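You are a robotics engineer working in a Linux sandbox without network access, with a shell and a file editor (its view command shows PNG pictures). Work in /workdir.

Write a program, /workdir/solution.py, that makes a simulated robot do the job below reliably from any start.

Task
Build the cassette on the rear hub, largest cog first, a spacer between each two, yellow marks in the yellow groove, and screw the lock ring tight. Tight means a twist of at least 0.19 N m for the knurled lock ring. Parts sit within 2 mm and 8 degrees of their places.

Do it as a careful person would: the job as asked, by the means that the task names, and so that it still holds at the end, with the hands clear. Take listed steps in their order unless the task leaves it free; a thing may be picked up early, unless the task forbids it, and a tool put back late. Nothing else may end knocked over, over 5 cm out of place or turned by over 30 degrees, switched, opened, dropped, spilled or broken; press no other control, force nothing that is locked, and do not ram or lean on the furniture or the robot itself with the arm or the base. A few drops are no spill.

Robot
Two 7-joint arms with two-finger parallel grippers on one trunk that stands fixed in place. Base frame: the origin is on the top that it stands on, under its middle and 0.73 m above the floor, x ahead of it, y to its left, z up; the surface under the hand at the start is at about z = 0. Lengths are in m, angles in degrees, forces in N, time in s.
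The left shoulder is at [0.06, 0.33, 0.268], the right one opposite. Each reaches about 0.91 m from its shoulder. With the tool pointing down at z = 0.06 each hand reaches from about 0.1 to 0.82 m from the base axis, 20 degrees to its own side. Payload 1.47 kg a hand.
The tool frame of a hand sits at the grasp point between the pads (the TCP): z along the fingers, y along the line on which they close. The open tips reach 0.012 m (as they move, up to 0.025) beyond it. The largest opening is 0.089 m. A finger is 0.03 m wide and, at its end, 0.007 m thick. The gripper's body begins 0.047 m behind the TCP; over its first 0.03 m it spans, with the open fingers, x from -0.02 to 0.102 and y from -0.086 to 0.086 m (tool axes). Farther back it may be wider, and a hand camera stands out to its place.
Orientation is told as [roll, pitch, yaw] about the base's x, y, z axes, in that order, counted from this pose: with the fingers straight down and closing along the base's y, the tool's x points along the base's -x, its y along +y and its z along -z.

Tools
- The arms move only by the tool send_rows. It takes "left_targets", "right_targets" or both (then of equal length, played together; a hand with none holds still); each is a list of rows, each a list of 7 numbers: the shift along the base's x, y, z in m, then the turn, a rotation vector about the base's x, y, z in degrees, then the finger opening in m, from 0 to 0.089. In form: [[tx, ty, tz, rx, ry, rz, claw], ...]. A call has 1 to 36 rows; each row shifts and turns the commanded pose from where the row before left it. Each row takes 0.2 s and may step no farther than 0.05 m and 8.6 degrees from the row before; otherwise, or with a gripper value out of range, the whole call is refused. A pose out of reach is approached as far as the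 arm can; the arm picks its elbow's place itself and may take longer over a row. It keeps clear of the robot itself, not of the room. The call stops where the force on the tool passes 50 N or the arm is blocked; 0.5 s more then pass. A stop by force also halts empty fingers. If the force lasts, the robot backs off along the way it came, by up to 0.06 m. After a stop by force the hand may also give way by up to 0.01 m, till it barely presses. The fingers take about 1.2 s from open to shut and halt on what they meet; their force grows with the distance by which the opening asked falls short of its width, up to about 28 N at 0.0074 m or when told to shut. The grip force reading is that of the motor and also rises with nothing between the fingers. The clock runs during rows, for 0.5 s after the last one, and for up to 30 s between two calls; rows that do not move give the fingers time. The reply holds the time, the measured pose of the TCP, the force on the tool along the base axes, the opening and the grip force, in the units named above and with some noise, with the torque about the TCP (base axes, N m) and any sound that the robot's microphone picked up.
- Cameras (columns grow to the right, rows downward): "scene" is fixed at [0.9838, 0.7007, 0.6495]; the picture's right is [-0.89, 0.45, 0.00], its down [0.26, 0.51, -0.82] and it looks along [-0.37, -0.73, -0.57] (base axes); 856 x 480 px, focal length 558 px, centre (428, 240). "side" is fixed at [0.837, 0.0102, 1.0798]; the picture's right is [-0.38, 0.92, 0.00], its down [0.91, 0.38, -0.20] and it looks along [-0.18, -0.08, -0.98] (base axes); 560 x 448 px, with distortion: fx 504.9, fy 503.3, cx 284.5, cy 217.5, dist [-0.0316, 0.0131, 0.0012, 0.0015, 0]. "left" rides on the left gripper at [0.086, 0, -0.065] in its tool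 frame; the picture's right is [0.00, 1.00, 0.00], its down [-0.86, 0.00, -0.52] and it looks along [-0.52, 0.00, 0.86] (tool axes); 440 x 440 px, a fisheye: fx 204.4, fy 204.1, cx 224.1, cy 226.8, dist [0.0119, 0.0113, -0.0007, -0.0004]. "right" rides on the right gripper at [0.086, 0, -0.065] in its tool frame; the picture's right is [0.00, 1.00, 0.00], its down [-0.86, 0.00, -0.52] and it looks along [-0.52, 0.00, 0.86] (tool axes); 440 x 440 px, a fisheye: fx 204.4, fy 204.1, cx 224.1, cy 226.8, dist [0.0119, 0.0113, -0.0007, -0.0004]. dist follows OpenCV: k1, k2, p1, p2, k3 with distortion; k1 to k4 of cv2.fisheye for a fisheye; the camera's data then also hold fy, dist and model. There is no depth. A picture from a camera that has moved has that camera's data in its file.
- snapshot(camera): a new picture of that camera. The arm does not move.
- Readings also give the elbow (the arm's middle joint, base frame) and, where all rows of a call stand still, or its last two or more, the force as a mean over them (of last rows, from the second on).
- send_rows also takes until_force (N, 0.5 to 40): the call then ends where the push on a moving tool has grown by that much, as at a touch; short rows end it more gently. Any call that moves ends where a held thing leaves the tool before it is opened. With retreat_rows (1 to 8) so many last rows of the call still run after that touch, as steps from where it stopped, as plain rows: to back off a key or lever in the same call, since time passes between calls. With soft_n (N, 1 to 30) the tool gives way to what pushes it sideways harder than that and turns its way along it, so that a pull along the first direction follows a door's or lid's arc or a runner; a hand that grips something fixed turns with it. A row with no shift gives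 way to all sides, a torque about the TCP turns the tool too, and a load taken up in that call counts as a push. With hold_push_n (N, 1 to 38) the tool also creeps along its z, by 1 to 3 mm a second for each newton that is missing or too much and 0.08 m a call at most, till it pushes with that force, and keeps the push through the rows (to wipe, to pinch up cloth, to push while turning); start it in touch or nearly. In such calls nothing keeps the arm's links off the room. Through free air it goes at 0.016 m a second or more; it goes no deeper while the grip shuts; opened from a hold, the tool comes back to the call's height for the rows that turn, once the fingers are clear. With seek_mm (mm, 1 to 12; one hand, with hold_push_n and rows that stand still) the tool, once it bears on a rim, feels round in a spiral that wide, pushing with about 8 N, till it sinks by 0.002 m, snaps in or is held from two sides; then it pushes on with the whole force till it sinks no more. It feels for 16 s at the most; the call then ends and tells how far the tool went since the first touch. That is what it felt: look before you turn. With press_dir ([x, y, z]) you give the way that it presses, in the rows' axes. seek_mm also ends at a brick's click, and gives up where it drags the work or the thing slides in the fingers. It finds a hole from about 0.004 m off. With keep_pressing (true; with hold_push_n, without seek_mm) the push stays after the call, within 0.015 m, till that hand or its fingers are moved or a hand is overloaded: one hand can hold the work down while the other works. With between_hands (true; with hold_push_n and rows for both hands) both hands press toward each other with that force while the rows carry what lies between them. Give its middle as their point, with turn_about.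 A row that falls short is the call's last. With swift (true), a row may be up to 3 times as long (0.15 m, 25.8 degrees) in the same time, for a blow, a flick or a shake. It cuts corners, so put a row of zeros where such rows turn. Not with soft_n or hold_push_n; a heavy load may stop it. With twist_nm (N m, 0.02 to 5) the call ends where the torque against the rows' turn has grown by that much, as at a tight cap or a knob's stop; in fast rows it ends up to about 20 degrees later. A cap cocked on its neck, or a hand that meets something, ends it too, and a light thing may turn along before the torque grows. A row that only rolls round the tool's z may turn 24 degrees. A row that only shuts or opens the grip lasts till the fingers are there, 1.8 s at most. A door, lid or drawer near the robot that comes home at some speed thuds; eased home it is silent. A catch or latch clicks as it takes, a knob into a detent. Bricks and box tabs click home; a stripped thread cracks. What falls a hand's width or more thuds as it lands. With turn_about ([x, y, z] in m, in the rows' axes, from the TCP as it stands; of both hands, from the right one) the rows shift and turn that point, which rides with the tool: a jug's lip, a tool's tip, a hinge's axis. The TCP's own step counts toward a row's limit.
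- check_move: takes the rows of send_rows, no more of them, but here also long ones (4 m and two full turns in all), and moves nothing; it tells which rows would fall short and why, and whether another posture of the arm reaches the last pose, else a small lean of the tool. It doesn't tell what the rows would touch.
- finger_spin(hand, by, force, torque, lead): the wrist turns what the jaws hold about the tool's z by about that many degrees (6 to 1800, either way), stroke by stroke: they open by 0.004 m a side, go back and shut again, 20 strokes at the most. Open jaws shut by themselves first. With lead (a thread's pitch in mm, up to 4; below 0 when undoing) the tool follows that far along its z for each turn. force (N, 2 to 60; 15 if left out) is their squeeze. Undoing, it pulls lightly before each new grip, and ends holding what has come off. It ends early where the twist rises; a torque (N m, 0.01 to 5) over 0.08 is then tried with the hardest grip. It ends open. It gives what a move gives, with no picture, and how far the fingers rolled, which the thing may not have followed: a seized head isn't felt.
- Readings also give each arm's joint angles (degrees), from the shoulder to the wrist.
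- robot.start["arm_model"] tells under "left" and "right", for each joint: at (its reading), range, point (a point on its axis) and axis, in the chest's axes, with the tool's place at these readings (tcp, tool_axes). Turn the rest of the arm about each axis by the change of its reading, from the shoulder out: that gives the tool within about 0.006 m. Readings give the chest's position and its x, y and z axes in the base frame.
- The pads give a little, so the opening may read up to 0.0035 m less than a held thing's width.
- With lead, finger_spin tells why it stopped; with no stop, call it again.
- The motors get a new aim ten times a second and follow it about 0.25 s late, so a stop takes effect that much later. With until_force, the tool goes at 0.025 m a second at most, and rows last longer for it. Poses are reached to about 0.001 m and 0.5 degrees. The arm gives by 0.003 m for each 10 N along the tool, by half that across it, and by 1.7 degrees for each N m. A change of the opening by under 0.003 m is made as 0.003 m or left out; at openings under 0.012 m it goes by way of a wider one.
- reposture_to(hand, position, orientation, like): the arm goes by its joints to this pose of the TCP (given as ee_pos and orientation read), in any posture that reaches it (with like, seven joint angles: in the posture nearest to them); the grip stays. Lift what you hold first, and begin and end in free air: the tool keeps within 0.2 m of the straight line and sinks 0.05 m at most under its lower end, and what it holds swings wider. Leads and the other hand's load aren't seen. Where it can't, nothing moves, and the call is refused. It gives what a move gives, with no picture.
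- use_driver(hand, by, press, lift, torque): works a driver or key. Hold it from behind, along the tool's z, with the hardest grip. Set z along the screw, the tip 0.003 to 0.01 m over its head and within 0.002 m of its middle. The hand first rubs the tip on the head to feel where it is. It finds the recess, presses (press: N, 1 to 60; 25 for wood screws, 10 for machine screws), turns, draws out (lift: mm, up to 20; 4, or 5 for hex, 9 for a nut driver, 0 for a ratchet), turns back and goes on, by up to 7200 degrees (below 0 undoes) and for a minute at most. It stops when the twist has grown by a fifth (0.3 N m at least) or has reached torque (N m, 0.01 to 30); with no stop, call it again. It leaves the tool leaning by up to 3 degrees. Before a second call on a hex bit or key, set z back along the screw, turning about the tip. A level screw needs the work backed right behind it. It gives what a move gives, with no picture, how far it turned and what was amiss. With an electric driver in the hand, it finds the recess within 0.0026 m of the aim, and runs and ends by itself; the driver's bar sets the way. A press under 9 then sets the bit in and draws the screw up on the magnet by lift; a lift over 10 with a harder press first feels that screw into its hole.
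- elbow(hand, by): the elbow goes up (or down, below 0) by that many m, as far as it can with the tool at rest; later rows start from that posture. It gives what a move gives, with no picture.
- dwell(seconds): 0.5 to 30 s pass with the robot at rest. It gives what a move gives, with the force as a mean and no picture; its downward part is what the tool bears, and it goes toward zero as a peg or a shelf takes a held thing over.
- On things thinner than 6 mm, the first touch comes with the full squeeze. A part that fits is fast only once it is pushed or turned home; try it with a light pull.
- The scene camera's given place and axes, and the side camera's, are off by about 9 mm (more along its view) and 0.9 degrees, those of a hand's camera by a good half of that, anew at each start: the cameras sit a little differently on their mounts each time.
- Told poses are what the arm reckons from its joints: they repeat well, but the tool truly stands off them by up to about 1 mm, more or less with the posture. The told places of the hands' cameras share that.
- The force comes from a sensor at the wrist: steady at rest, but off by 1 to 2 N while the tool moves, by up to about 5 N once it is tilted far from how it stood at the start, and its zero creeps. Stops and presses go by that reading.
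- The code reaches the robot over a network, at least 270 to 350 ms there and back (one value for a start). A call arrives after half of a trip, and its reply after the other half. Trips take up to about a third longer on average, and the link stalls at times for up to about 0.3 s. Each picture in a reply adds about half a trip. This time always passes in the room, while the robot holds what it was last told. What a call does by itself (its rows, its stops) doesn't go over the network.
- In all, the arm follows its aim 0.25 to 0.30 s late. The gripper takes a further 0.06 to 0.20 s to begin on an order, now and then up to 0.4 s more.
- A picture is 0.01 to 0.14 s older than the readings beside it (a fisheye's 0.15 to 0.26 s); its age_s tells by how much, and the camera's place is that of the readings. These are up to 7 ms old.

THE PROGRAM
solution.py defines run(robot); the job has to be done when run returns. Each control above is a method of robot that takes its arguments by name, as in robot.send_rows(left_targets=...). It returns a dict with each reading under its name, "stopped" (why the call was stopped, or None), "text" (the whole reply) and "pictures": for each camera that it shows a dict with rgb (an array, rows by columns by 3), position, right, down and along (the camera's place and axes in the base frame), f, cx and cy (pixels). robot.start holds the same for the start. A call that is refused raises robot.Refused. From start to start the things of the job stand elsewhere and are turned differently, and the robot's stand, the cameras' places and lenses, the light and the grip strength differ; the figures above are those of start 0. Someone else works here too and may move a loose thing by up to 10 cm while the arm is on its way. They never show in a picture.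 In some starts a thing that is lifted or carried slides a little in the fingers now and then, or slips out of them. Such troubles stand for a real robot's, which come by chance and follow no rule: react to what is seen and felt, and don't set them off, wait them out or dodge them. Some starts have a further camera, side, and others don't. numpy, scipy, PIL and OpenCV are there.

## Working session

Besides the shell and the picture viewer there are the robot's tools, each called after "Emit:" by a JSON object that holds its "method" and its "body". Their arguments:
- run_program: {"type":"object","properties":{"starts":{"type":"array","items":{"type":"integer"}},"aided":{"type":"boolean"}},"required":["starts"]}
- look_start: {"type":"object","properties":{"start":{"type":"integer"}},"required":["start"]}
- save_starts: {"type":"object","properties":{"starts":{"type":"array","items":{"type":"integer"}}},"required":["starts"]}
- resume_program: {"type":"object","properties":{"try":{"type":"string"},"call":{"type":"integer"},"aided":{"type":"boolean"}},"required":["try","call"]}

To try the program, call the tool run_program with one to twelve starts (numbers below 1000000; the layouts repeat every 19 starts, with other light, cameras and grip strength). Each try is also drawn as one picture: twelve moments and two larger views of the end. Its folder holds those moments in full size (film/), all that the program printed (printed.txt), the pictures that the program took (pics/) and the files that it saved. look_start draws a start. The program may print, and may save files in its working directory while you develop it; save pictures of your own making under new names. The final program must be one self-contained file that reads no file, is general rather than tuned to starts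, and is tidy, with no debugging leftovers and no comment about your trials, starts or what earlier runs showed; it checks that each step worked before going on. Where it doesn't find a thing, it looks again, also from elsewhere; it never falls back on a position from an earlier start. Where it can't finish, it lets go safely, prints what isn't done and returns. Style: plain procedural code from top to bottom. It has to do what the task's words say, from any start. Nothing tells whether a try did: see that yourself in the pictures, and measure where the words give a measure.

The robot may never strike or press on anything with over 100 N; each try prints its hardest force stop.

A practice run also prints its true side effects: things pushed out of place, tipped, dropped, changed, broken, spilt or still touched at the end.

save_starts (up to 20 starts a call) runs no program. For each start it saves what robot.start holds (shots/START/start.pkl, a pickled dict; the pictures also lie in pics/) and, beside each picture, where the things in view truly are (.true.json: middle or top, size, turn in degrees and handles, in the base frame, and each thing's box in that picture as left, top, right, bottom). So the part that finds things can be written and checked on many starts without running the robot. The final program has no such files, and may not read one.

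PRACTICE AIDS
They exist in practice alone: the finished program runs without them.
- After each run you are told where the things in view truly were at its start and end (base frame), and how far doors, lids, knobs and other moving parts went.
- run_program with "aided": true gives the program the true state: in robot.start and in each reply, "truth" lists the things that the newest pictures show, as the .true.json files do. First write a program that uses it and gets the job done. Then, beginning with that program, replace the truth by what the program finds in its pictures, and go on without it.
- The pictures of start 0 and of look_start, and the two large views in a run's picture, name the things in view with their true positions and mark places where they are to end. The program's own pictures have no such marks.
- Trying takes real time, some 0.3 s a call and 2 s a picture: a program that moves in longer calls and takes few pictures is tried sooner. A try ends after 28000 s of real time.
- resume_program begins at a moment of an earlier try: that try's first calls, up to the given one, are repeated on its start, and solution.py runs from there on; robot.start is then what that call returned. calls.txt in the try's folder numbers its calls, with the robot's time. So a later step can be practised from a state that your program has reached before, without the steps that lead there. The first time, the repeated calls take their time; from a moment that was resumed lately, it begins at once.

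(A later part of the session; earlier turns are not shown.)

```bash
cd /workdir; cat src/v0.py src/v1.py
```

```text
import cv2
import numpy as np
from numpy.lib.stride_tricks import sliding_window_view
from scipy.optimize import linear_sum_assignment
from scipy.spatial.transform import Rotation

UP = np.array([0.0, 0.0, 1.0])
ANY, BLUE, YELLOW, DARK, BRIGHT, RED = range(6)
TINTS = np.array([[0, 0, 0], [-1, 0, 1], [0.6, 0.4, -1], [-0.4, -0.4, -0.4], [0.4, 0.4, 0.4], [1, -0.7, -0.3]], np.float32)


def heading(azimuth):
    return np.array([np.cos(np.radians(azimuth)), np.sin(np.radians(azimuth)), 0.0])


def turn(vector):
    return Rotation.from_rotvec(vector, degrees=True).as_matrix()


def wrap(angle, period=360.0):
    return (angle + period / 2) % period - period / 2


def make_view(picture):
    image = cv2.GaussianBlur(picture["rgb"].astype(np.float32), (0, 0), 0.6)
    axes = np.array([picture["right"], picture["down"], picture["along"]], float)
    return dict(image=image, position=np.array(picture["position"], float), axes=Rotation.from_matrix(axes).as_matrix(),
                focal=np.array([picture["f"], picture["fy"]]), centre=np.array([picture["cx"], picture["cy"]]),
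                dist=np.array(picture["dist"], float))


def mounted(view, mount):
    return dict(view, position=view["position"] + mount[:3] @ view["axes"], axes=turn(mount[3:6]) @ view["axes"])


def project(view, points):
    local = (points - view["position"]) @ view["axes"].T
    radius = np.hypot(local[..., 0], local[..., 1]) + 1e-12
    angle = np.arctan2(radius, local[..., 2])
    bent = angle * np.polyval([*view["dist"][3::-1], 1.0], angle ** 2)
    return view["centre"] + view["focal"] * local[..., :2] * (bent / radius)[..., None]


def in_picture(view, pixels):
    size = np.array(view["image"].shape[1::-1])
    return (np.linalg.norm(pixels - view["centre"], axis=-1) < 232) & ((pixels > 3) & (pixels < size - 4)).all(axis=-1)


def sample(view, pixels):
    pixels = pixels.astype(np.float32)
    return cv2.remap(view["image"], pixels[..., 0], pixels[..., 1], cv2.INTER_CUBIC, borderMode=cv2.BORDER_REPLICATE)


def outline(points, z, kind, depth=0.0, step=0.001):
    closed = np.vstack([points, points[:1]])
    along = np.r_[0, np.cumsum(np.linalg.norm(np.diff(closed, axis=0), axis=1))]
    count = int(along[-1] / step)
    at = (np.arange(count) + 0.5) * along[-1] / count
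    before, here, after = (np.c_[np.interp((at + d) % along[-1], along, closed[:, 0]), np.interp((at + d) % along[-1], along, closed[:, 1])] for d in (-step / 2, 0, step / 2))
    chord = after - before
    length = np.linalg.norm(chord, axis=1)
    rows = np.c_[here, np.full(count, z), chord[:, 1] / length, -chord[:, 0] / length, np.zeros(count), np.full(count, depth), np.full(count, kind)]
    return rows[length > 0.95 * step]


def circle(radius, centre=(0, 0)):
    angle = np.linspace(0, 2 * np.pi, 180, endpoint=False)
    return np.c_[np.cos(angle), np.sin(angle)] * radius + centre


def box(x0, x1, half):
    return np.array([[x0, -half], [x1, -half], [x1, half], [x0, half]])


def find_edges(view, shape, origin, axes, reach, hidden=None):
    points = origin + shape[:, :3] @ axes.T
    normals = shape[:, 3:6] @ axes.T
    sight = view["position"] - points
    local = shape[:, :3] - (shape[:, 6] * ((sight * normals).sum(axis=1) > 0))[:, None] * UP
    local[:, 2] *= np.sign((view["position"] - origin) @ axes[:, 2])
    points = origin + local @ axes.T
    pixels = project(view, points)
    tangent = project(view, points + 1e-4 * np.cross(axes[:, 2], normals)) - pixels
    across = tangent[:, ::-1] * [1, -1] / np.linalg.norm(tangent, axis=1)[:, None]
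    across *= np.sign(((project(view, points + 1e-4 * normals) - pixels) * across).sum(axis=1))[:, None]
    keep = in_picture(view, pixels)
    if hidden is not None:
        keep &= ~hidden(view["position"], points)
    local, pixels, across, kind = local[keep], pixels[keep], across[keep], shape[keep, 7].astype(int)
    if not keep.any():
        return local, pixels, across, np.zeros(0)
    offsets = np.arange(-reach - 1, reach + 1.01, 0.5)
    profile = sample(view, pixels[:, None] + offsets[:, None] * across[:, None])
    slope = profile[:, :-2] - profile[:, 2:]
    slope = np.where((kind == ANY)[:, None], np.linalg.norm(slope, axis=2) * 0.7, np.einsum("ntc,nc->nt", slope, TINTS[kind]))
    inner = slope[:, 1:-1]
    peaks = np.where((inner >= slope[:, :-2]) & (inner > slope[:, 2:]), inner, 0)
    best = np.argmax(peaks * np.exp(-0.5 * (offsets[2:-2] / reach) ** 2), axis=1)
    index = np.arange(len(best))
    low, top, high = slope[index, best], slope[index, best + 1], slope[index, best + 2]
    shift = offsets[best + 2] + 0.25 * np.clip((high - low) / np.maximum(2 * top - low - high, 1e-6), -1, 1)
    weight = np.clip((peaks[index, best] - 2) / 8, 0, 1)
    return local, pixels + shift[:, None] * across, across, weight


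def fit(scene, guess, spread, reaches=(3, 2, 1.5, 1.5), hidden=None):
    guess, spread = np.array(guess, float), np.array(spread, float)
    x = guess.copy()
    for reach in reaches:
        edges = [find_edges(*item, reach, hidden) for item in scene(x)]

        def misses(x):
            return np.concatenate([((project(view, origin + local @ axes.T) - found) * across).sum(axis=1)
                                   for (view, _, origin, axes), (local, found, across, _) in zip(scene(x), edges)])

        weight = np.concatenate([edge[3] for edge in edges])
        miss = misses(x)
        slopes = np.array([(misses(x + step) - miss) / 0.01 for step in np.diag(0.01 * spread)]).T
        change = np.zeros(len(x))
        for scale in np.geomspace(reach, max(0.3, reach / 5), 8):
            trust = weight / (1 + ((miss + slopes @ change) / scale) ** 2) ** 2
            change = -np.linalg.solve(slopes.T @ (trust[:, None] * slopes) + np.eye(len(x)),
                                      slopes.T @ (trust * miss) + (x - guess) / spread)
        x += change * spread
    miss = miss + slopes @ change
    fit.last = (edges, miss, weight)
    return x, float((weight * (np.abs(miss) < 0.6)).sum() / max(len(miss), 30))


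def behind_cylinder(eye, points, centre, radius, low, high):
    ray = eye - points
    rise = np.where(np.abs(ray[:, 2]) < 1e-6, 1e-6, ray[:, 2])
    limits = np.clip(np.sort([(low - points[:, 2]) / rise, (high - points[:, 2]) / rise], axis=0), 0, 1)
    offset = points[:, :2] - centre[:2]
    nearest = np.clip(-(offset * ray[:, :2]).sum(axis=1) / ((ray[:, :2] ** 2).sum(axis=1) + 1e-12), *limits)
    return (limits[1] > limits[0]) & (np.linalg.norm(offset + nearest[:, None] * ray[:, :2], axis=1) < radius)
from v0 import *
LEVEL = np.eye(3)
TOOTH = np.array([[0, 1.6], [0.07, 1.4], [0.2, -1.0], [0.3, -2.65], [0.4, -3.65], [0.5, -3.9]])


def azimuth(direction):
    return float(np.degrees(np.arctan2(direction[1], direction[0])))


def at_height(position, z):
    return np.r_[position[:2], z]


def tilt(axes):
    return float(np.degrees(np.arccos(min(1.0, abs(axes[2, 2])))))


def tip_radius(teeth):
    return 0.00635 / np.sin(np.pi / teeth) + 0.002


def cog_shape(teeth):
    tip = tip_radius(teeth)
    angle = np.arange(0, 360, 0.25)
    rays = np.c_[np.cos(np.radians(angle)), np.sin(np.radians(angle))]
    rim = tip - 0.002 + 0.001 * np.interp(np.abs(wrap(angle * teeth / 360, 1)), *TOOTH.T)
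    bore = np.where((np.abs(wrap(angle, 40)) < 7.5) | (np.abs(wrap(angle)) < 11.5), 0.0166, 0.0178)
    parts = [outline(rays * rim[:, None], 0.001, ANY, 0.002, 0.0012), outline((rays * bore[:, None])[::-1], 0.001, ANY, 0.002, 0.0008),
             outline(box(0.0165, min(0.027, tip - 0.0063), 0.0026), 0.001, YELLOW, 0, 0.0006)]
    hole = min(0.0059, (tip - 0.0322) / 2)
    if hole > 0.002:
        parts += [outline(circle(hole, heading(20 + 40 * k)[:2] * (tip - 0.0088 - hole))[::-1], 0.001, ANY, 0.002, 0.0015) for k in range(9)]
    return np.vstack(parts)


PLATE = outline(box(-0.065, 0.065, 0.065), 0.010, BLUE, 0, 0.005)
FLANGE = outline(circle(0.028), 0.0857, ANY, 0.002, 0.002)
HUB_END = np.vstack([outline(circle(0.00605), 0.1353, BRIGHT, 0, 0.001), outline(box(0.0088, 0.015, 0.00275), 0.1278, YELLOW, 0, 0.001)])
HUB = np.vstack([PLATE, FLANGE, HUB_END])
SPACER = np.vstack([outline(circle(0.0208), 0.0015, DARK, 0.003, 0.0015), outline(circle(0.0178)[::-1], 0.0015, DARK, 0.003, 0.0015)])
RING = np.vstack([outline(circle(0.0197), 0.004, RED, 0.008, 0.0015), outline(circle(0.0055)[::-1], 0.004, RED, 0, 0.0008)])
SLOTS = 0.052 * np.arange(-2, 3)
RACK = np.vstack([outline(box(x - 0.0055, x + 0.0055, 0.038), 0.02, YELLOW, 0.012, 0.003) for x in SLOTS])
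UPRIGHT = (28, 24, 21, 18, 16)
FLAT = (14, 13, 12)
COGS = {teeth: cog_shape(teeth) for teeth in UPRIGHT + FLAT}
SPACERS = tuple(f"spacer {k}" for k in range(1, 8))
SHAPES = {**COGS, **dict.fromkeys(SPACERS, SPACER), "lock ring": RING}
RADIUS = {part: float(np.linalg.norm(shape[:, :2], axis=1).max()) for part, shape in SHAPES.items()}
THICKNESS = {part: 2 * float(shape[0, 2]) for part, shape in SHAPES.items()}


def rectify(view, origin, axes, half, grain):
    ticks = np.arange(-half, half + 1) * grain
    pixels = project(view, origin + ticks[None, :, None] * axes[:, 0] + ticks[:, None, None] * axes[:, 1])
    return sample(view, pixels), in_picture(view, pixels)


def edge_field(image, seen, kind):
    dx, dy = (cv2.Sobel(image, cv2.CV_32F, *order, scale=1 / 8) * seen[..., None] for order in ((1, 0), (0, 1)))
    if kind == ANY:
        field = np.dstack([(dx * dx - dy * dy).sum(axis=2), 2 * (dx * dy).sum(axis=2)]) / ((dx * dx + dy * dy).sum(axis=2, keepdims=True) + 12)
    else:
        field = -np.dstack([dx @ TINTS[kind], dy @ TINTS[kind]])
        field /= np.sqrt((field ** 2).sum(axis=2, keepdims=True) + 60)
    return cv2.GaussianBlur(field, (0, 0), 0.7)


def search(views, shape, origin, axes, reach, angles=(0,), grain=0.0007, count=1):
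    size, span = int(np.linalg.norm(shape[:, :2], axis=1).max() / grain) + 2, int(reach / grain)
    kinds = np.unique(shape[:, 7]).astype(int)
    patches = [rectify(view, origin + shape[:, 2].mean() * axes[:, 2], axes, size + span, grain) for view in views]
    field = np.mean([np.dstack([edge_field(*patch, kind) for kind in kinds]) for patch in patches], axis=0)
    windows = sliding_window_view(np.ascontiguousarray(field.transpose(2, 0, 1)), (2 * span + 1,) * 2, axis=(1, 2))
    layer = 2 * np.searchsorted(kinds, shape[:, 7])
    best, best_angle = np.full(windows.shape[3:], -1.0), np.zeros(windows.shape[3:])
    for angle in angles:
        spin = np.exp(1j * np.radians(angle))
        place, normal = shape[:, :2] @ [1, 1j] * spin / grain + size * (1 + 1j), shape[:, 3:5] @ [1, 1j] * spin
        normal = np.where(shape[:, 7] == ANY, normal ** 2, 2 * normal).astype(np.complex64)
        row, column = np.rint(place.imag).astype(int), np.rint(place.real).astype(int)
        scores = np.tensordot(normal.real, windows[layer, row, column], 1) + np.tensordot(normal.imag, windows[layer + 1, row, column], 1)
        scores /= np.abs(normal).sum()
        best_angle[scores > best] = angle
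        best = np.maximum(best, scores)
    found = []
    for _ in range(count):
        _, score, _, place = cv2.minMaxLoc(best)
        found.append((score, origin + axes[:, :2] @ (np.array(place) - span) * grain, axes @ turn(best_angle[place[::-1]] * UP)))
        cv2.circle(best, place, size, -1, -1)
    return found


def refine(views, shape, origin, axes, spread, reaches=(2.5, 1.5, 1.5), hidden=None):
    def scene(x):
        return [(view, shape, origin + axes @ x[:3], axes @ turn(x[3:])) for view in views]
    x, quality = fit(scene, np.zeros(6), spread, reaches, hidden)
    return (quality, *scene(x)[0][2:])


def best_of(found):
    return max(found, key=lambda item: item[0])


def match(views, part, origin, axes, reach, spin=15, depth=0.001, lean=1.0):
    if part not in COGS:
        spin = 0
    _, origin, axes = search(views, SHAPES[part], origin, axes, reach, np.arange(-spin, spin + 0.1, 1.5), max(0.0007, reach / 14))[0]
    return refine(views, SHAPES[part], origin, axes, [0.002, 0.002, depth, lean, lean, 3 if spin else 0.001])


def leanings(limit, step):
    return [turn(angle * heading(side)) for angle in np.arange(0, limit + 1, step)
            for side in np.linspace(0, 360, max(1, round(360 * np.sin(np.radians(angle)) / step)), endpoint=False)]


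def yellow_marks(views, centre, reach, count):
    grain, heights = 0.001, np.arange(0, 0.135, 0.003)
    half = int(reach / grain)
    layers = []
    for z in heights:
        spots = []
        for image, seen in (rectify(view, at_height(centre, z), LEVEL, half, grain) for view in views):
            tint = (image[..., :2].min(axis=2) - image[..., 2]) / (image[..., 0] + 30)
            spots.append(seen * (cv2.GaussianBlur(tint, (0, 0), 1.5) - 0.7 * cv2.GaussianBlur(tint, (0, 0), 5)))
        layers.append(np.min(spots, axis=0))
    layers = np.array(layers)
    best, marks = layers.max(axis=0), []
    for _ in range(count):
        column, row = cv2.minMaxLoc(best)[3]
        marks.append(at_height(centre + grain * np.array([column - half, row - half, 0]), heights[layers[:, row, column].argmax()]))
        cv2.circle(best, (column, row), 12, -1, -1)
    return marks


def round_spots(views, part, centre, reach, count):
    found = [item for z in np.arange(0.002, 0.145, 0.004) for item in search(views, SHAPES[part], at_height(centre, z), LEVEL, reach, grain=0.0012, count=count)]
    spots = []
    for _, origin, _ in sorted(found, key=lambda item: -item[0]):
        if all(np.linalg.norm((origin - spot)[:2]) > 0.015 for spot in spots):
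            spots.append(origin)
    return spots[:count]


def landmark(part):
    return np.array([min(0.0217, RADIUS[part] / 2 + 0.005) if part in COGS else 0, 0, 0])


def pose_around(views, part, seed):
    shape, grain, cog = SHAPES[part].copy(), max(0.0008, RADIUS[part] / 35), part in COGS
    shape[:, :3] -= landmark(part)
    spins, depths, reach = (range(0, 360, 3), (0,), 0.004) if cog else ((0,), (-0.008, -0.004, 0, 0.004, 0.008), 0.008)
    found = [search(views, shape, seed + depth * UP, axes, reach, spins, grain)[0] for axes in leanings(90 if cog else 60, 10) for depth in depths]
    fits = []
    for _, origin, axes in sorted(found, key=lambda item: -item[0])[:4]:
        _, origin, axes = best_of(search(views, shape, origin + depth * axes[:, 2], axes @ lean, 0.003, range(-4, 5, 2) if cog else (0,), grain)[0]
                                  for lean in leanings(8, 4) for depth in (-0.003, 0, 0.003))
        fits.append(refine(views, SHAPES[part], origin - axes @ landmark(part), axes, [0.002, 0.002, 0.003, 4, 4, 3 if cog else 0.001], (3, 2, 1.5, 1.5)))
    return best_of(fits)


def hub_hides(centre, loaded):
    def hidden(eye, points):
        offset = points[:, :2] - centre[:2]
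        near_side = ((eye - points)[:, :2] * offset).sum(axis=1) > 0.02 * np.linalg.norm(offset, axis=1)
        z = points[:, 2]
        return np.where(z > 0.132, near_side, behind_cylinder(eye, points, centre, 0.0075, 0.12, 0.136)
                        | (z < 0.1) & behind_cylinder(eye, points, centre, 0.021, 0.07, 0.13)
                        | (z < 0.05) & behind_cylinder(eye, points, centre, 0.031, 0.01, 0.09)
                        | (z < 0.09) & loaded & behind_cylinder(eye, points, centre, 0.06, 0.092, 0.1))
    return hidden


def fit_hub(views, centre, slack, loaded):
    _, centre, axes = search(views[:1], PLATE, centre, LEVEL, 0.04, range(0, 90, 3), 0.002)[0]
    groove = max((azimuth(axes[:, 0]) + quarter for quarter in (0, 90, 180, 270)),
                 key=lambda a: search(views[:1], HUB_END, centre, turn(a * UP), 0.015)[0][0])

    def scene(x):
        return [(mounted(view, x), HUB, np.r_[x[6:8], 0], turn(x[8] * UP)) for view in views]
    spread = np.r_[slack * np.array([0.005, 0.005, 0.01, 0.6, 0.6, 0.6]), 0.01, 0.01, 3]
    x, _ = fit(scene, np.r_[np.zeros(6), centre[:2], groove], spread, (20, 14, 8, 4, 2, 1.5, 1.5), hub_hides(centre, loaded))
    worst = min(refine([view], *rest, [0.0005, 0.0005, 1e-5, 0.001, 0.001, 0.1], (1.5,), hub_hides(centre, loaded))[0] for view, *rest in scene(x))
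    return worst, x[:6], np.r_[x[6:8], 0], float(wrap(x[8]))
```

```bash
cd /workdir; sed -n 1,380p src/m.py
```

```text
from v1 import *
SIDE = {"left": 1, "right": -1}
OTHER = {"left": "right", "right": "left"}
TOOL_DOWN = np.diag([-1.0, 1.0, -1.0])
POSTURE = [-20, 8, 15, 100, 0, 73, 0]
ARM_LENGTH = 0.637
CAMERA_OUT = 0.086
OPENINGS = [0, 0.02, 0.04, 0.05, 0.06, 0.07, 0.089]
FINGER_REACH = [0.0247, 0.0253, 0.0243, 0.0232, 0.0213, 0.0188, 0.0125]
WIDEST_RIM = 0.08
TRAVEL = 0.18
TRAY_TOP, PEG_REST, HUB_SHOULDER, HUB_TOP = 0.009, 0.021, 0.0922, 0.128
ORDER = [part for pair in zip(COGS, (*SPACERS, "lock ring")) for part in pair]
SEAT = {part: HUB_SHOULDER + 0.0047 * (k // 2) + 0.0018 * (k % 2) for k, part in enumerate(ORDER[:-1])} | {"lock ring": HUB_TOP}
rig = {}


def note(*words):
    pass


def frame(x, z):
    return np.column_stack([x, np.cross(z, x), z])


def downward(camera_side):
    return frame(heading(camera_side), -UP)


def inward(hand):
    return -90 * SIDE[hand]


def finger_reach(opening):
    return float(np.interp(opening, OPENINGS, FINGER_REACH))


def shoulder(hand):
    return np.array([0.06, 0.33 * SIDE[hand], 0.268])


def stretch(hand, position, pointing=-UP):
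    span = position - 0.247 * pointing - shoulder(hand)
    along = span @ pointing
    return np.hypot(along, np.linalg.norm(span - along * pointing) - 0.076)


def within_reach(hand, position):
    while stretch(hand, position) > ARM_LENGTH:
        position = position - 0.005 * heading(azimuth(position - shoulder(hand)))
    return position


def read(hand, name):
    return np.array(rig["reading"][f"{hand}_{name}"])


def pose(hand):
    turned = Rotation.from_euler("xyz", read(hand, "orientation"), degrees=True).as_matrix()
    return read(hand, "ee_pos") + rig["offset"][hand], turned @ TOOL_DOWN


def holding(hand):
    return rig["opening"][hand] == 0 and read(hand, "gripper_width") > 0.0008 and read(hand, "finger_force") > 5


def send(hand, steps, **options):
    for first in range(0, len(steps), 36):
        rows = [[*map(float, step), rig["opening"][hand]] for step in steps[first:first + 36]]
        rig["reading"] = rig["robot"].send_rows(**{hand + "_targets": rows}, **options)
        if rig["reading"]["stopped"]:
            break
    return rig["reading"]["stopped"]


def swing_and_twist(axes):
    hinge = np.cross(-UP, axes[:, 2])
    sine = np.linalg.norm(hinge)
    swing = hinge / max(sine, 1e-9) * np.degrees(np.arctan2(sine, -axes[2, 2]))
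    return np.r_[swing, azimuth(turn(-swing) @ axes[:, 0])]


def path(hand, position, axes, stride):
    here, now = pose(hand)
    start, end = swing_and_twist(now), swing_and_twist(axes)
    wrist = read(hand, "joint angles")[6]
    twist = wrap(end[3] - start[3])
    end[3] = start[3] + (twist if abs(twist) < 20 else SIDE[hand] * (wrap(wrist + SIDE[hand] * twist) - wrist))
    angle = np.linalg.norm(end[:3] - start[:3]) + abs(end[3] - start[3])
    count = int(max(1, np.ceil(np.linalg.norm(position - here) / stride), np.ceil(angle / 8.4)))
    turns = [turn(v[:3]) @ downward(v[3]) for v in np.linspace(start, end, count + 1)]
    return [np.r_[(position - here) / count, Rotation.from_matrix(b @ a.T).as_rotvec(degrees=True)] for a, b in zip(turns, turns[1:])]


def move(hand, position, axes, stride, **options):
    start = pose(hand)[0]
    stopped = send(hand, path(hand, position, axes, stride), **options)
    slipping = "left the tool" in (stopped or "")
    if rig["opening"][hand] == 0 and (slipping or not holding(hand)):
        note("SLIP?", stopped, read(hand, "gripper_width"), read(hand, "finger_force"), pose(hand)[0])
        send(hand, [np.zeros(6)] * 4)
        if not holding(hand):
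            rig["lost near"] = (start + pose(hand)[0]) / 2
            raise RuntimeError(f"the part slipped out of the {hand} hand")
    return None if slipping else stopped


def go(hand, position, axes, stride=0.045):
    for _ in range(2):
        stopped = move(hand, position, axes, stride)
        if stopped:
            raise RuntimeError(f"the {hand} arm was stopped ({stopped})")
        here, now = pose(hand)
        if np.linalg.norm(here - position) < 0.004 and Rotation.from_matrix(now @ axes.T).magnitude() < 0.03:
            return
        note("go miss", hand, (here - position) * 1e3, np.degrees(Rotation.from_matrix(now @ axes.T).magnitude()), position, stretch(hand, position, axes[:, 2]))
    if np.linalg.norm(here - position) > 0.015:
        raise RuntimeError(f"the {hand} arm does not reach {position.round(2)}")


def feel(hand, position, axes, force, stride=0.004):
    return move(hand, position, axes, stride, until_force=force)


def grip(hand, opening):
    rig["opening"][hand] = float(opening)
    send(hand, [np.zeros(6)])
    return float(read(hand, "gripper_width"))


def look(hand):
    view = make_view(rig["robot"].snapshot(camera=hand)["pictures"][hand])
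    view["position"] += rig["offset"][hand]
    return mounted(view, rig["mount"][hand])


def rise(hand, z):
    position, axes = pose(hand)
    if position[2] < z - 0.005:
        go(hand, within_reach(hand, at_height(position, z)) if axes[2, 2] < -0.9 else at_height(position, z), axes)


def settle(hand, position):
    rig["reading"] = rig["robot"].reposture_to(hand=hand, position=list(position), orientation=[0, 0, 180], like=POSTURE)


def park(hand):
    position = np.array([0.56, 0.40 * SIDE[hand], 0.28])
    if np.linalg.norm(pose(hand)[0] - position) > 0.01:
        rise(hand, 0.22)
        go(hand, position, downward(0))
        if np.abs(read(hand, "joint angles") - POSTURE).max() > 25:
            settle(hand, position)


def hover(hand, position, side):
    park(OTHER[hand])
    rise(hand, TRAVEL)
    go(hand, within_reach(hand, position), downward(side))


def look_from(hand, position, side):
    hover(hand, position, side)
    return look(hand)


def placed(grasp, origin, axes):
    return origin + axes @ grasp[0], axes @ grasp[1]


def held(hand, origin, axes):
    position, tool = pose(hand)
    return axes.T @ (position - origin), axes.T @ tool


def carried(hand, grasp):
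    position, tool = pose(hand)
    axes = tool @ grasp[1].T
    return position - axes @ grasp[0], axes


def seat_axes():
    return turn(rig["groove"] * UP)


def overview(hand):
    return look_from(hand, np.array([0.58, 0.25 * SIDE[hand], 0.28]), 0)


def survey_hub(hand, slack):
    for attempt in range(5):
        first = overview(hand) if attempt % 2 == 0 else look_from(hand, np.array([0.6, 0.05 * SIDE[hand], 0.28]), 0)
        _, centre, _ = search([first], PLATE, np.array([0.55, 0.05, 0]), LEVEL, 0.3, range(0, 90, 6), 0.003)[0]
        views = [look_from(hand, np.maximum(centre + offset, [0.35, -1, 0]), side)
                 for offset, side in (([-0.07, 0, 0.24], 0), ([0, 0, TRAVEL], 0), ([0, 0, TRAVEL], 90), ([0, 0, TRAVEL], -90))]
        quality, mount, centre, groove = fit_hub(views + [first], centre, slack, bool(rig["fitted"]))
        note("hub survey", hand, quality, mount * [1e3, 1e3, 1e3, 1, 1, 1], centre * 1e3, groove)
        if quality > 0.25:
            return mount, centre, groove
    raise RuntimeError("the hub is not found")


def calibrate():
    for _ in range(3):
        rig["mount"] = dict.fromkeys(SIDE, np.zeros(6))
        left_mount, rig["hub"], rig["groove"] = survey_hub("left", 1)
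        right_mount, centre, groove = survey_hub("right", 1)
        if np.linalg.norm(centre - rig["hub"]) < 0.006 and abs(wrap(groove - rig["groove"])) < 2:
            rig["mount"] = {"left": left_mount, "right": right_mount}
            rig["offset"]["right"] = rig["hub"] - centre
            return
    raise RuntimeError("the two hands do not agree on where the hub is")


def refind_hub(hand):
    _, rig["hub"], rig["groove"] = survey_hub(hand, 0.001)


def see_hub(view):
    _, centre, axes = search([view], HUB_END, rig["hub"], seat_axes(), 0.003, grain=0.0005)[0]
    quality, centre, _ = refine([view], HUB_END, centre, axes, [0.001, 0.001, 1e-5, 0.001, 0.001, 0.01])
    note("hub", quality, (centre - rig["hub"]) * 1e3)
    return centre if quality > 0.5 else None


def look_at_hub(hand, side):
    for _ in range(3):
        view = look_from(hand, at_height(rig["hub"] - CAMERA_OUT * heading(side), TRAVEL), side)
        hub = see_hub(view)
        if hub is not None:
            return view, hub
        refind_hub(OTHER[hand] if holding(hand) else hand)
    raise RuntimeError("the end of the hub is not seen")


def survey_rack():
    _, centre, axes = search([overview("right")], RACK, np.array([0.55, -0.25, 0]), LEVEL, 0.2, range(-60, 60, 4), 0.0025)[0]
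    views = [look_from("right", np.maximum(centre + axes @ [along, -0.04, TRAVEL], [0.42, -1, 0]), azimuth(axes[:, 1])) for along in (0.11, 0, -0.11)]
    _, centre, axes = search(views[1:2], RACK, centre, axes, 0.025, range(-6, 7, 2), 0.0015)[0]

    def behind_cogs(eye, points):
        along = (points - centre) @ axes[:, 0]
        eye_along = (eye - centre) @ axes[:, 0] - along + wrap(along, 0.052)
        return (wrap(along, 0.052) * eye_along < 0) & (np.abs(eye_along) > 0.012)
    _, centre, axes = refine(views, RACK, centre, axes, [0.003, 0.003, 0.0001, 0.01, 0.01, 2], (4, 3, 2, 1.5), behind_cogs)
    face = frame(axes[:, 1], axes[:, 0])
    slots = [centre + 0.052 * k * axes[:, 0] for k in range(-3, 4)]
    oblique = [[view for view in views if abs((view["position"] - slot) @ axes[:, 0]) > 0.06] or views for slot in slots]
    found = [[search(seen, COGS[teeth], at_height(slot, tip_radius(teeth) + 0.0075), face, 0.005, range(0, 360, 2), 0.001)[0]
              for teeth in UPRIGHT] for slot, seen in zip(slots, oblique)]
    for slot, size in zip(*linear_sum_assignment([[-score for score, _, _ in row] for row in found])):
        rig["places"][UPRIGHT[size]] = refine(oblique[slot], COGS[UPRIGHT[size]], *found[slot][size][1:], [0.002, 0.002, 0.002, 0.5, 1, 3])[1:]
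        rig["fixtures"].append(patch(at_height(slots[slot], 0.02), axes, 0.0055, 0.038))


def survey_pegs():
    view = look_from("right", np.array([0.5, -0.13, 0.2]), 0)
    bore = np.vstack([outline(circle(0.0172), 0.001, ANY, 0, 0.002), outline(circle(0.0145), 0.001, YELLOW, 0, 0.002)])
    spots = search([view], bore, np.array([0.55, -0.2, PEG_REST + 0.001]), LEVEL, 0.22, grain=0.0015, count=6)
    found = [[search([view], COGS[teeth], spot, LEVEL, 0.004, range(0, 360, 4), 0.001)[0] for teeth in FLAT] for _, spot, _ in spots]
    for spot, size in zip(*linear_sum_assignment([[-score for score, _, _ in row] for row in found])):
        rig["places"][FLAT[size]] = found[spot][size][1:]
    view = overview("left")
    found = search([view], SPACER, np.array([0.55, 0.28, PEG_REST + 0.0015]), LEVEL, 0.25, grain=0.0015, count=len(SPACERS))
    rig["places"].update(zip(SPACERS, sorted(((origin, axes) for _, origin, axes in found), key=lambda place: place[0][1])))
    rig["places"]["lock ring"] = search([view], RING, np.array([0.55, 0.28, TRAY_TOP + 0.004]), LEVEL, 0.25, grain=0.0015)[0][1:]
    for origin, _ in map(rig["places"].get, FLAT + SPACERS):
        rig["fixtures"] += [disc(at_height(origin, PEG_REST + 0.003), 0.014), disc(at_height(origin, PEG_REST), 0.018)]


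def inspect(spot):
    hand = "left" if spot[1] > rig["hub"][1] - 0.03 else "right"
    middle = np.array([max(spot[0], 0.46), spot[1] + 0.05 * SIDE[hand], TRAVEL])
    rig["opening"][hand] = 0.07
    return [look_from(hand, middle + [along, 0, 0], inward(hand)) for along in (-0.08, 0.08)]


def belongs_to_another(part, point):
    return any(np.linalg.norm(origin + axes @ landmark(other) - point) < 0.012 for other, (origin, axes) in rig["places"].items() if other != part)


def recognise(views, part, spot):
    seeds = yellow_marks(views, spot, 0.09, 8) if part in COGS else round_spots(views, part, spot, 0.08, 6)
    for seed in [seed for seed in seeds if not belongs_to_another(part, seed)][:4]:
        quality, origin, axes = pose_around(views, part, seed)
        note("  seed", part, seed * 1e3, quality, origin * 1e3, tilt(axes))
        in_stack = np.linalg.norm((origin - rig["hub"])[:2]) < 0.004 and origin[2] < SEAT[part] - 0.002
        if quality > (0.36 if part in COGS else 0.5) and not in_stack and not belongs_to_another(part, origin + axes @ landmark(part)):
            rivals = [teeth for teeth in COGS if part in COGS and teeth != part]
            if all(match(views, teeth, origin, axes, 0.002, 3, 0.003, 3)[0] < quality for teeth in rivals):
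                return origin, axes
    return None


def find(part):
    origin, axes = rig["places"][part]
    views = inspect(origin)
    quality, *place = match(views, part, origin, axes, 0.01, 15, 0.002, 2)
    note("find", part, quality, (place[0] - origin) * 1e3, tilt(place[1]))
    if quality > (0.5 if part in COGS else 0.7) or part in UPRIGHT and tilt(axes) > 85 and quality > 0.3:
        return place
    start = origin if rig["lost near"] is None else rig["lost near"]
    grid = [np.array([x, y, 0]) for x in (0.42, 0.55, 0.68) for y in np.arange(-0.52, 0.53, 0.13)]
    for spot in [origin, start, *sorted(grid, key=lambda spot: np.linalg.norm((spot - start)[:2]))][1 if start is origin else 0:]:
        place = recognise(views if spot is origin else inspect(spot), part, spot)
        if place:
            return place
    raise LookupError("it is nowhere to be seen")


def patch(origin, axes, half_x, half_y, step=0.003):
    x, y = np.meshgrid(*(np.linspace(-half, half, int(2 * half / step) + 2) for half in (half_x, half_y)))
    return origin + x.reshape(-1, 1) * axes[:, 0] + y.reshape(-1, 1) * axes[:, 1]


def disc(origin, radius, axes=LEVEL):
    points = patch(origin, axes, radius, radius)
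    return points[np.linalg.norm(points - origin, axis=1) <= radius]


def obstacles(part):
    hub = rig["hub"]
    tiers = [(0.03, z) for z in np.arange(0.02, 0.091, 0.01)] + [(0.0175, 0.11), (0.0175, HUB_TOP), (0.006, 0.136)]
    tiers += [(RADIUS[other], SEAT[other] + THICKNESS[other]) for other in rig["fitted"]]
    return np.vstack([*rig["fixtures"], patch(at_height(hub, 0.01), seat_axes(), 0.065, 0.065), *(disc(at_height(hub, z), radius) for radius, z in tiers),
                      *(origin + SHAPES[other][:, :3] @ axes.T for other, (origin, axes) in rig["places"].items() if other != part)])


def headroom(points, position, tool, width, opening):
    x, y, z = ((points - position) @ tool).T
    y, tips, rooms = np.abs(y), finger_reach(width), []
    for margin in (0.0005, 0.004):
        for x0, x1, y0, y1, front in ((-0.015, 0.015, width / 2, opening / 2 + 0.007, tips), (-0.018, 0.018, width / 2, opening / 2 + 0.03, tips - 0.03),
                                      (-0.02, 0.102, 0, 0.086, -0.047), (-0.05, 0.11, 0, 0.086, -0.077)):
            under = (x > x0 - margin) & (x < x1 + margin) & (y > y0 - margin) & (y < y1 + margin)
            rooms.append(np.min(z[under] - front, initial=0.002))
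    return 0.8 * min(rooms[:4]) + 0.2 * min(rooms[4:])


def choose_grip(part, origin, axes, options, width, opening):
    floor = np.clip(origin[2] - RADIUS[part] * np.sin(np.radians(tilt(axes))) - THICKNESS[part] / 2, 0, TRAY_TOP)
    points = np.vstack([obstacles(part), patch(at_height(origin, floor), LEVEL, 0.15, 0.15, 0.004)])
    points = points[np.linalg.norm(points - origin, axis=1) < 0.25]
    ranked = []
    for hand, grasp, drawback in options:
        position, tool = placed(grasp, origin, axes)
        if max(stretch(hand, position - back * tool[:, 2], tool[:, 2]) for back in (0, 0.05)) < ARM_LENGTH:
            tried = sum(np.linalg.norm(position - before) < 0.015 and abs(tool[:, 1] @ closing) > 0.9 for before, closing in rig["tried"])
            ranked.append((headroom(points, position, tool, width, opening) - drawback - 0.003 * tried, hand, grasp))
    if not ranked or best_of(ranked)[0] < -0.045:
        raise RuntimeError("neither hand can get at it")
    score, hand, grasp = best_of(ranked)
    position, tool = placed(grasp, origin, axes)
    rig["tried"].append((position, tool[:, 1]))
    note("grip", hand, score * 1e3, azimuth(tool[:, 0]), tilt(tool))
    return hand, grasp


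def approach(hand, position, tool, opening):
    park(OTHER[hand])
    rise(hand, TRAVEL)
    rig["opening"][hand] = opening
    before = position - 0.05 * tool[:, 2]
    above = at_height(before, max(before[2], TRAVEL + 0.01))
    go(hand, within_reach(hand, above) if tool[2, 2] < -0.9 else above, tool)
    if feel(hand, before, tool, 10) if rig["mishaps"] else go(hand, before, tool):
        raise RuntimeError("the hand met something on its way to the part")


def close_on(hand, position, tool, width):
    stopped = feel(hand, position, tool, 6)
    short = (position - pose(hand)[0]) @ tool[:, 2]
    if short > (0.003 if width > 0.01 else 0.008):
        raise RuntimeError("the fingers met something beside the part")
    got = grip(hand, 0)
    note("closed", hand, short * 1e3, bool(stopped), got, read(hand, "force"))
    if abs(got - width) > 0.005 or not holding(hand):
        grip(hand, min(width + 0.02, 0.089))
        raise RuntimeError("the fingers did not get the part")
```

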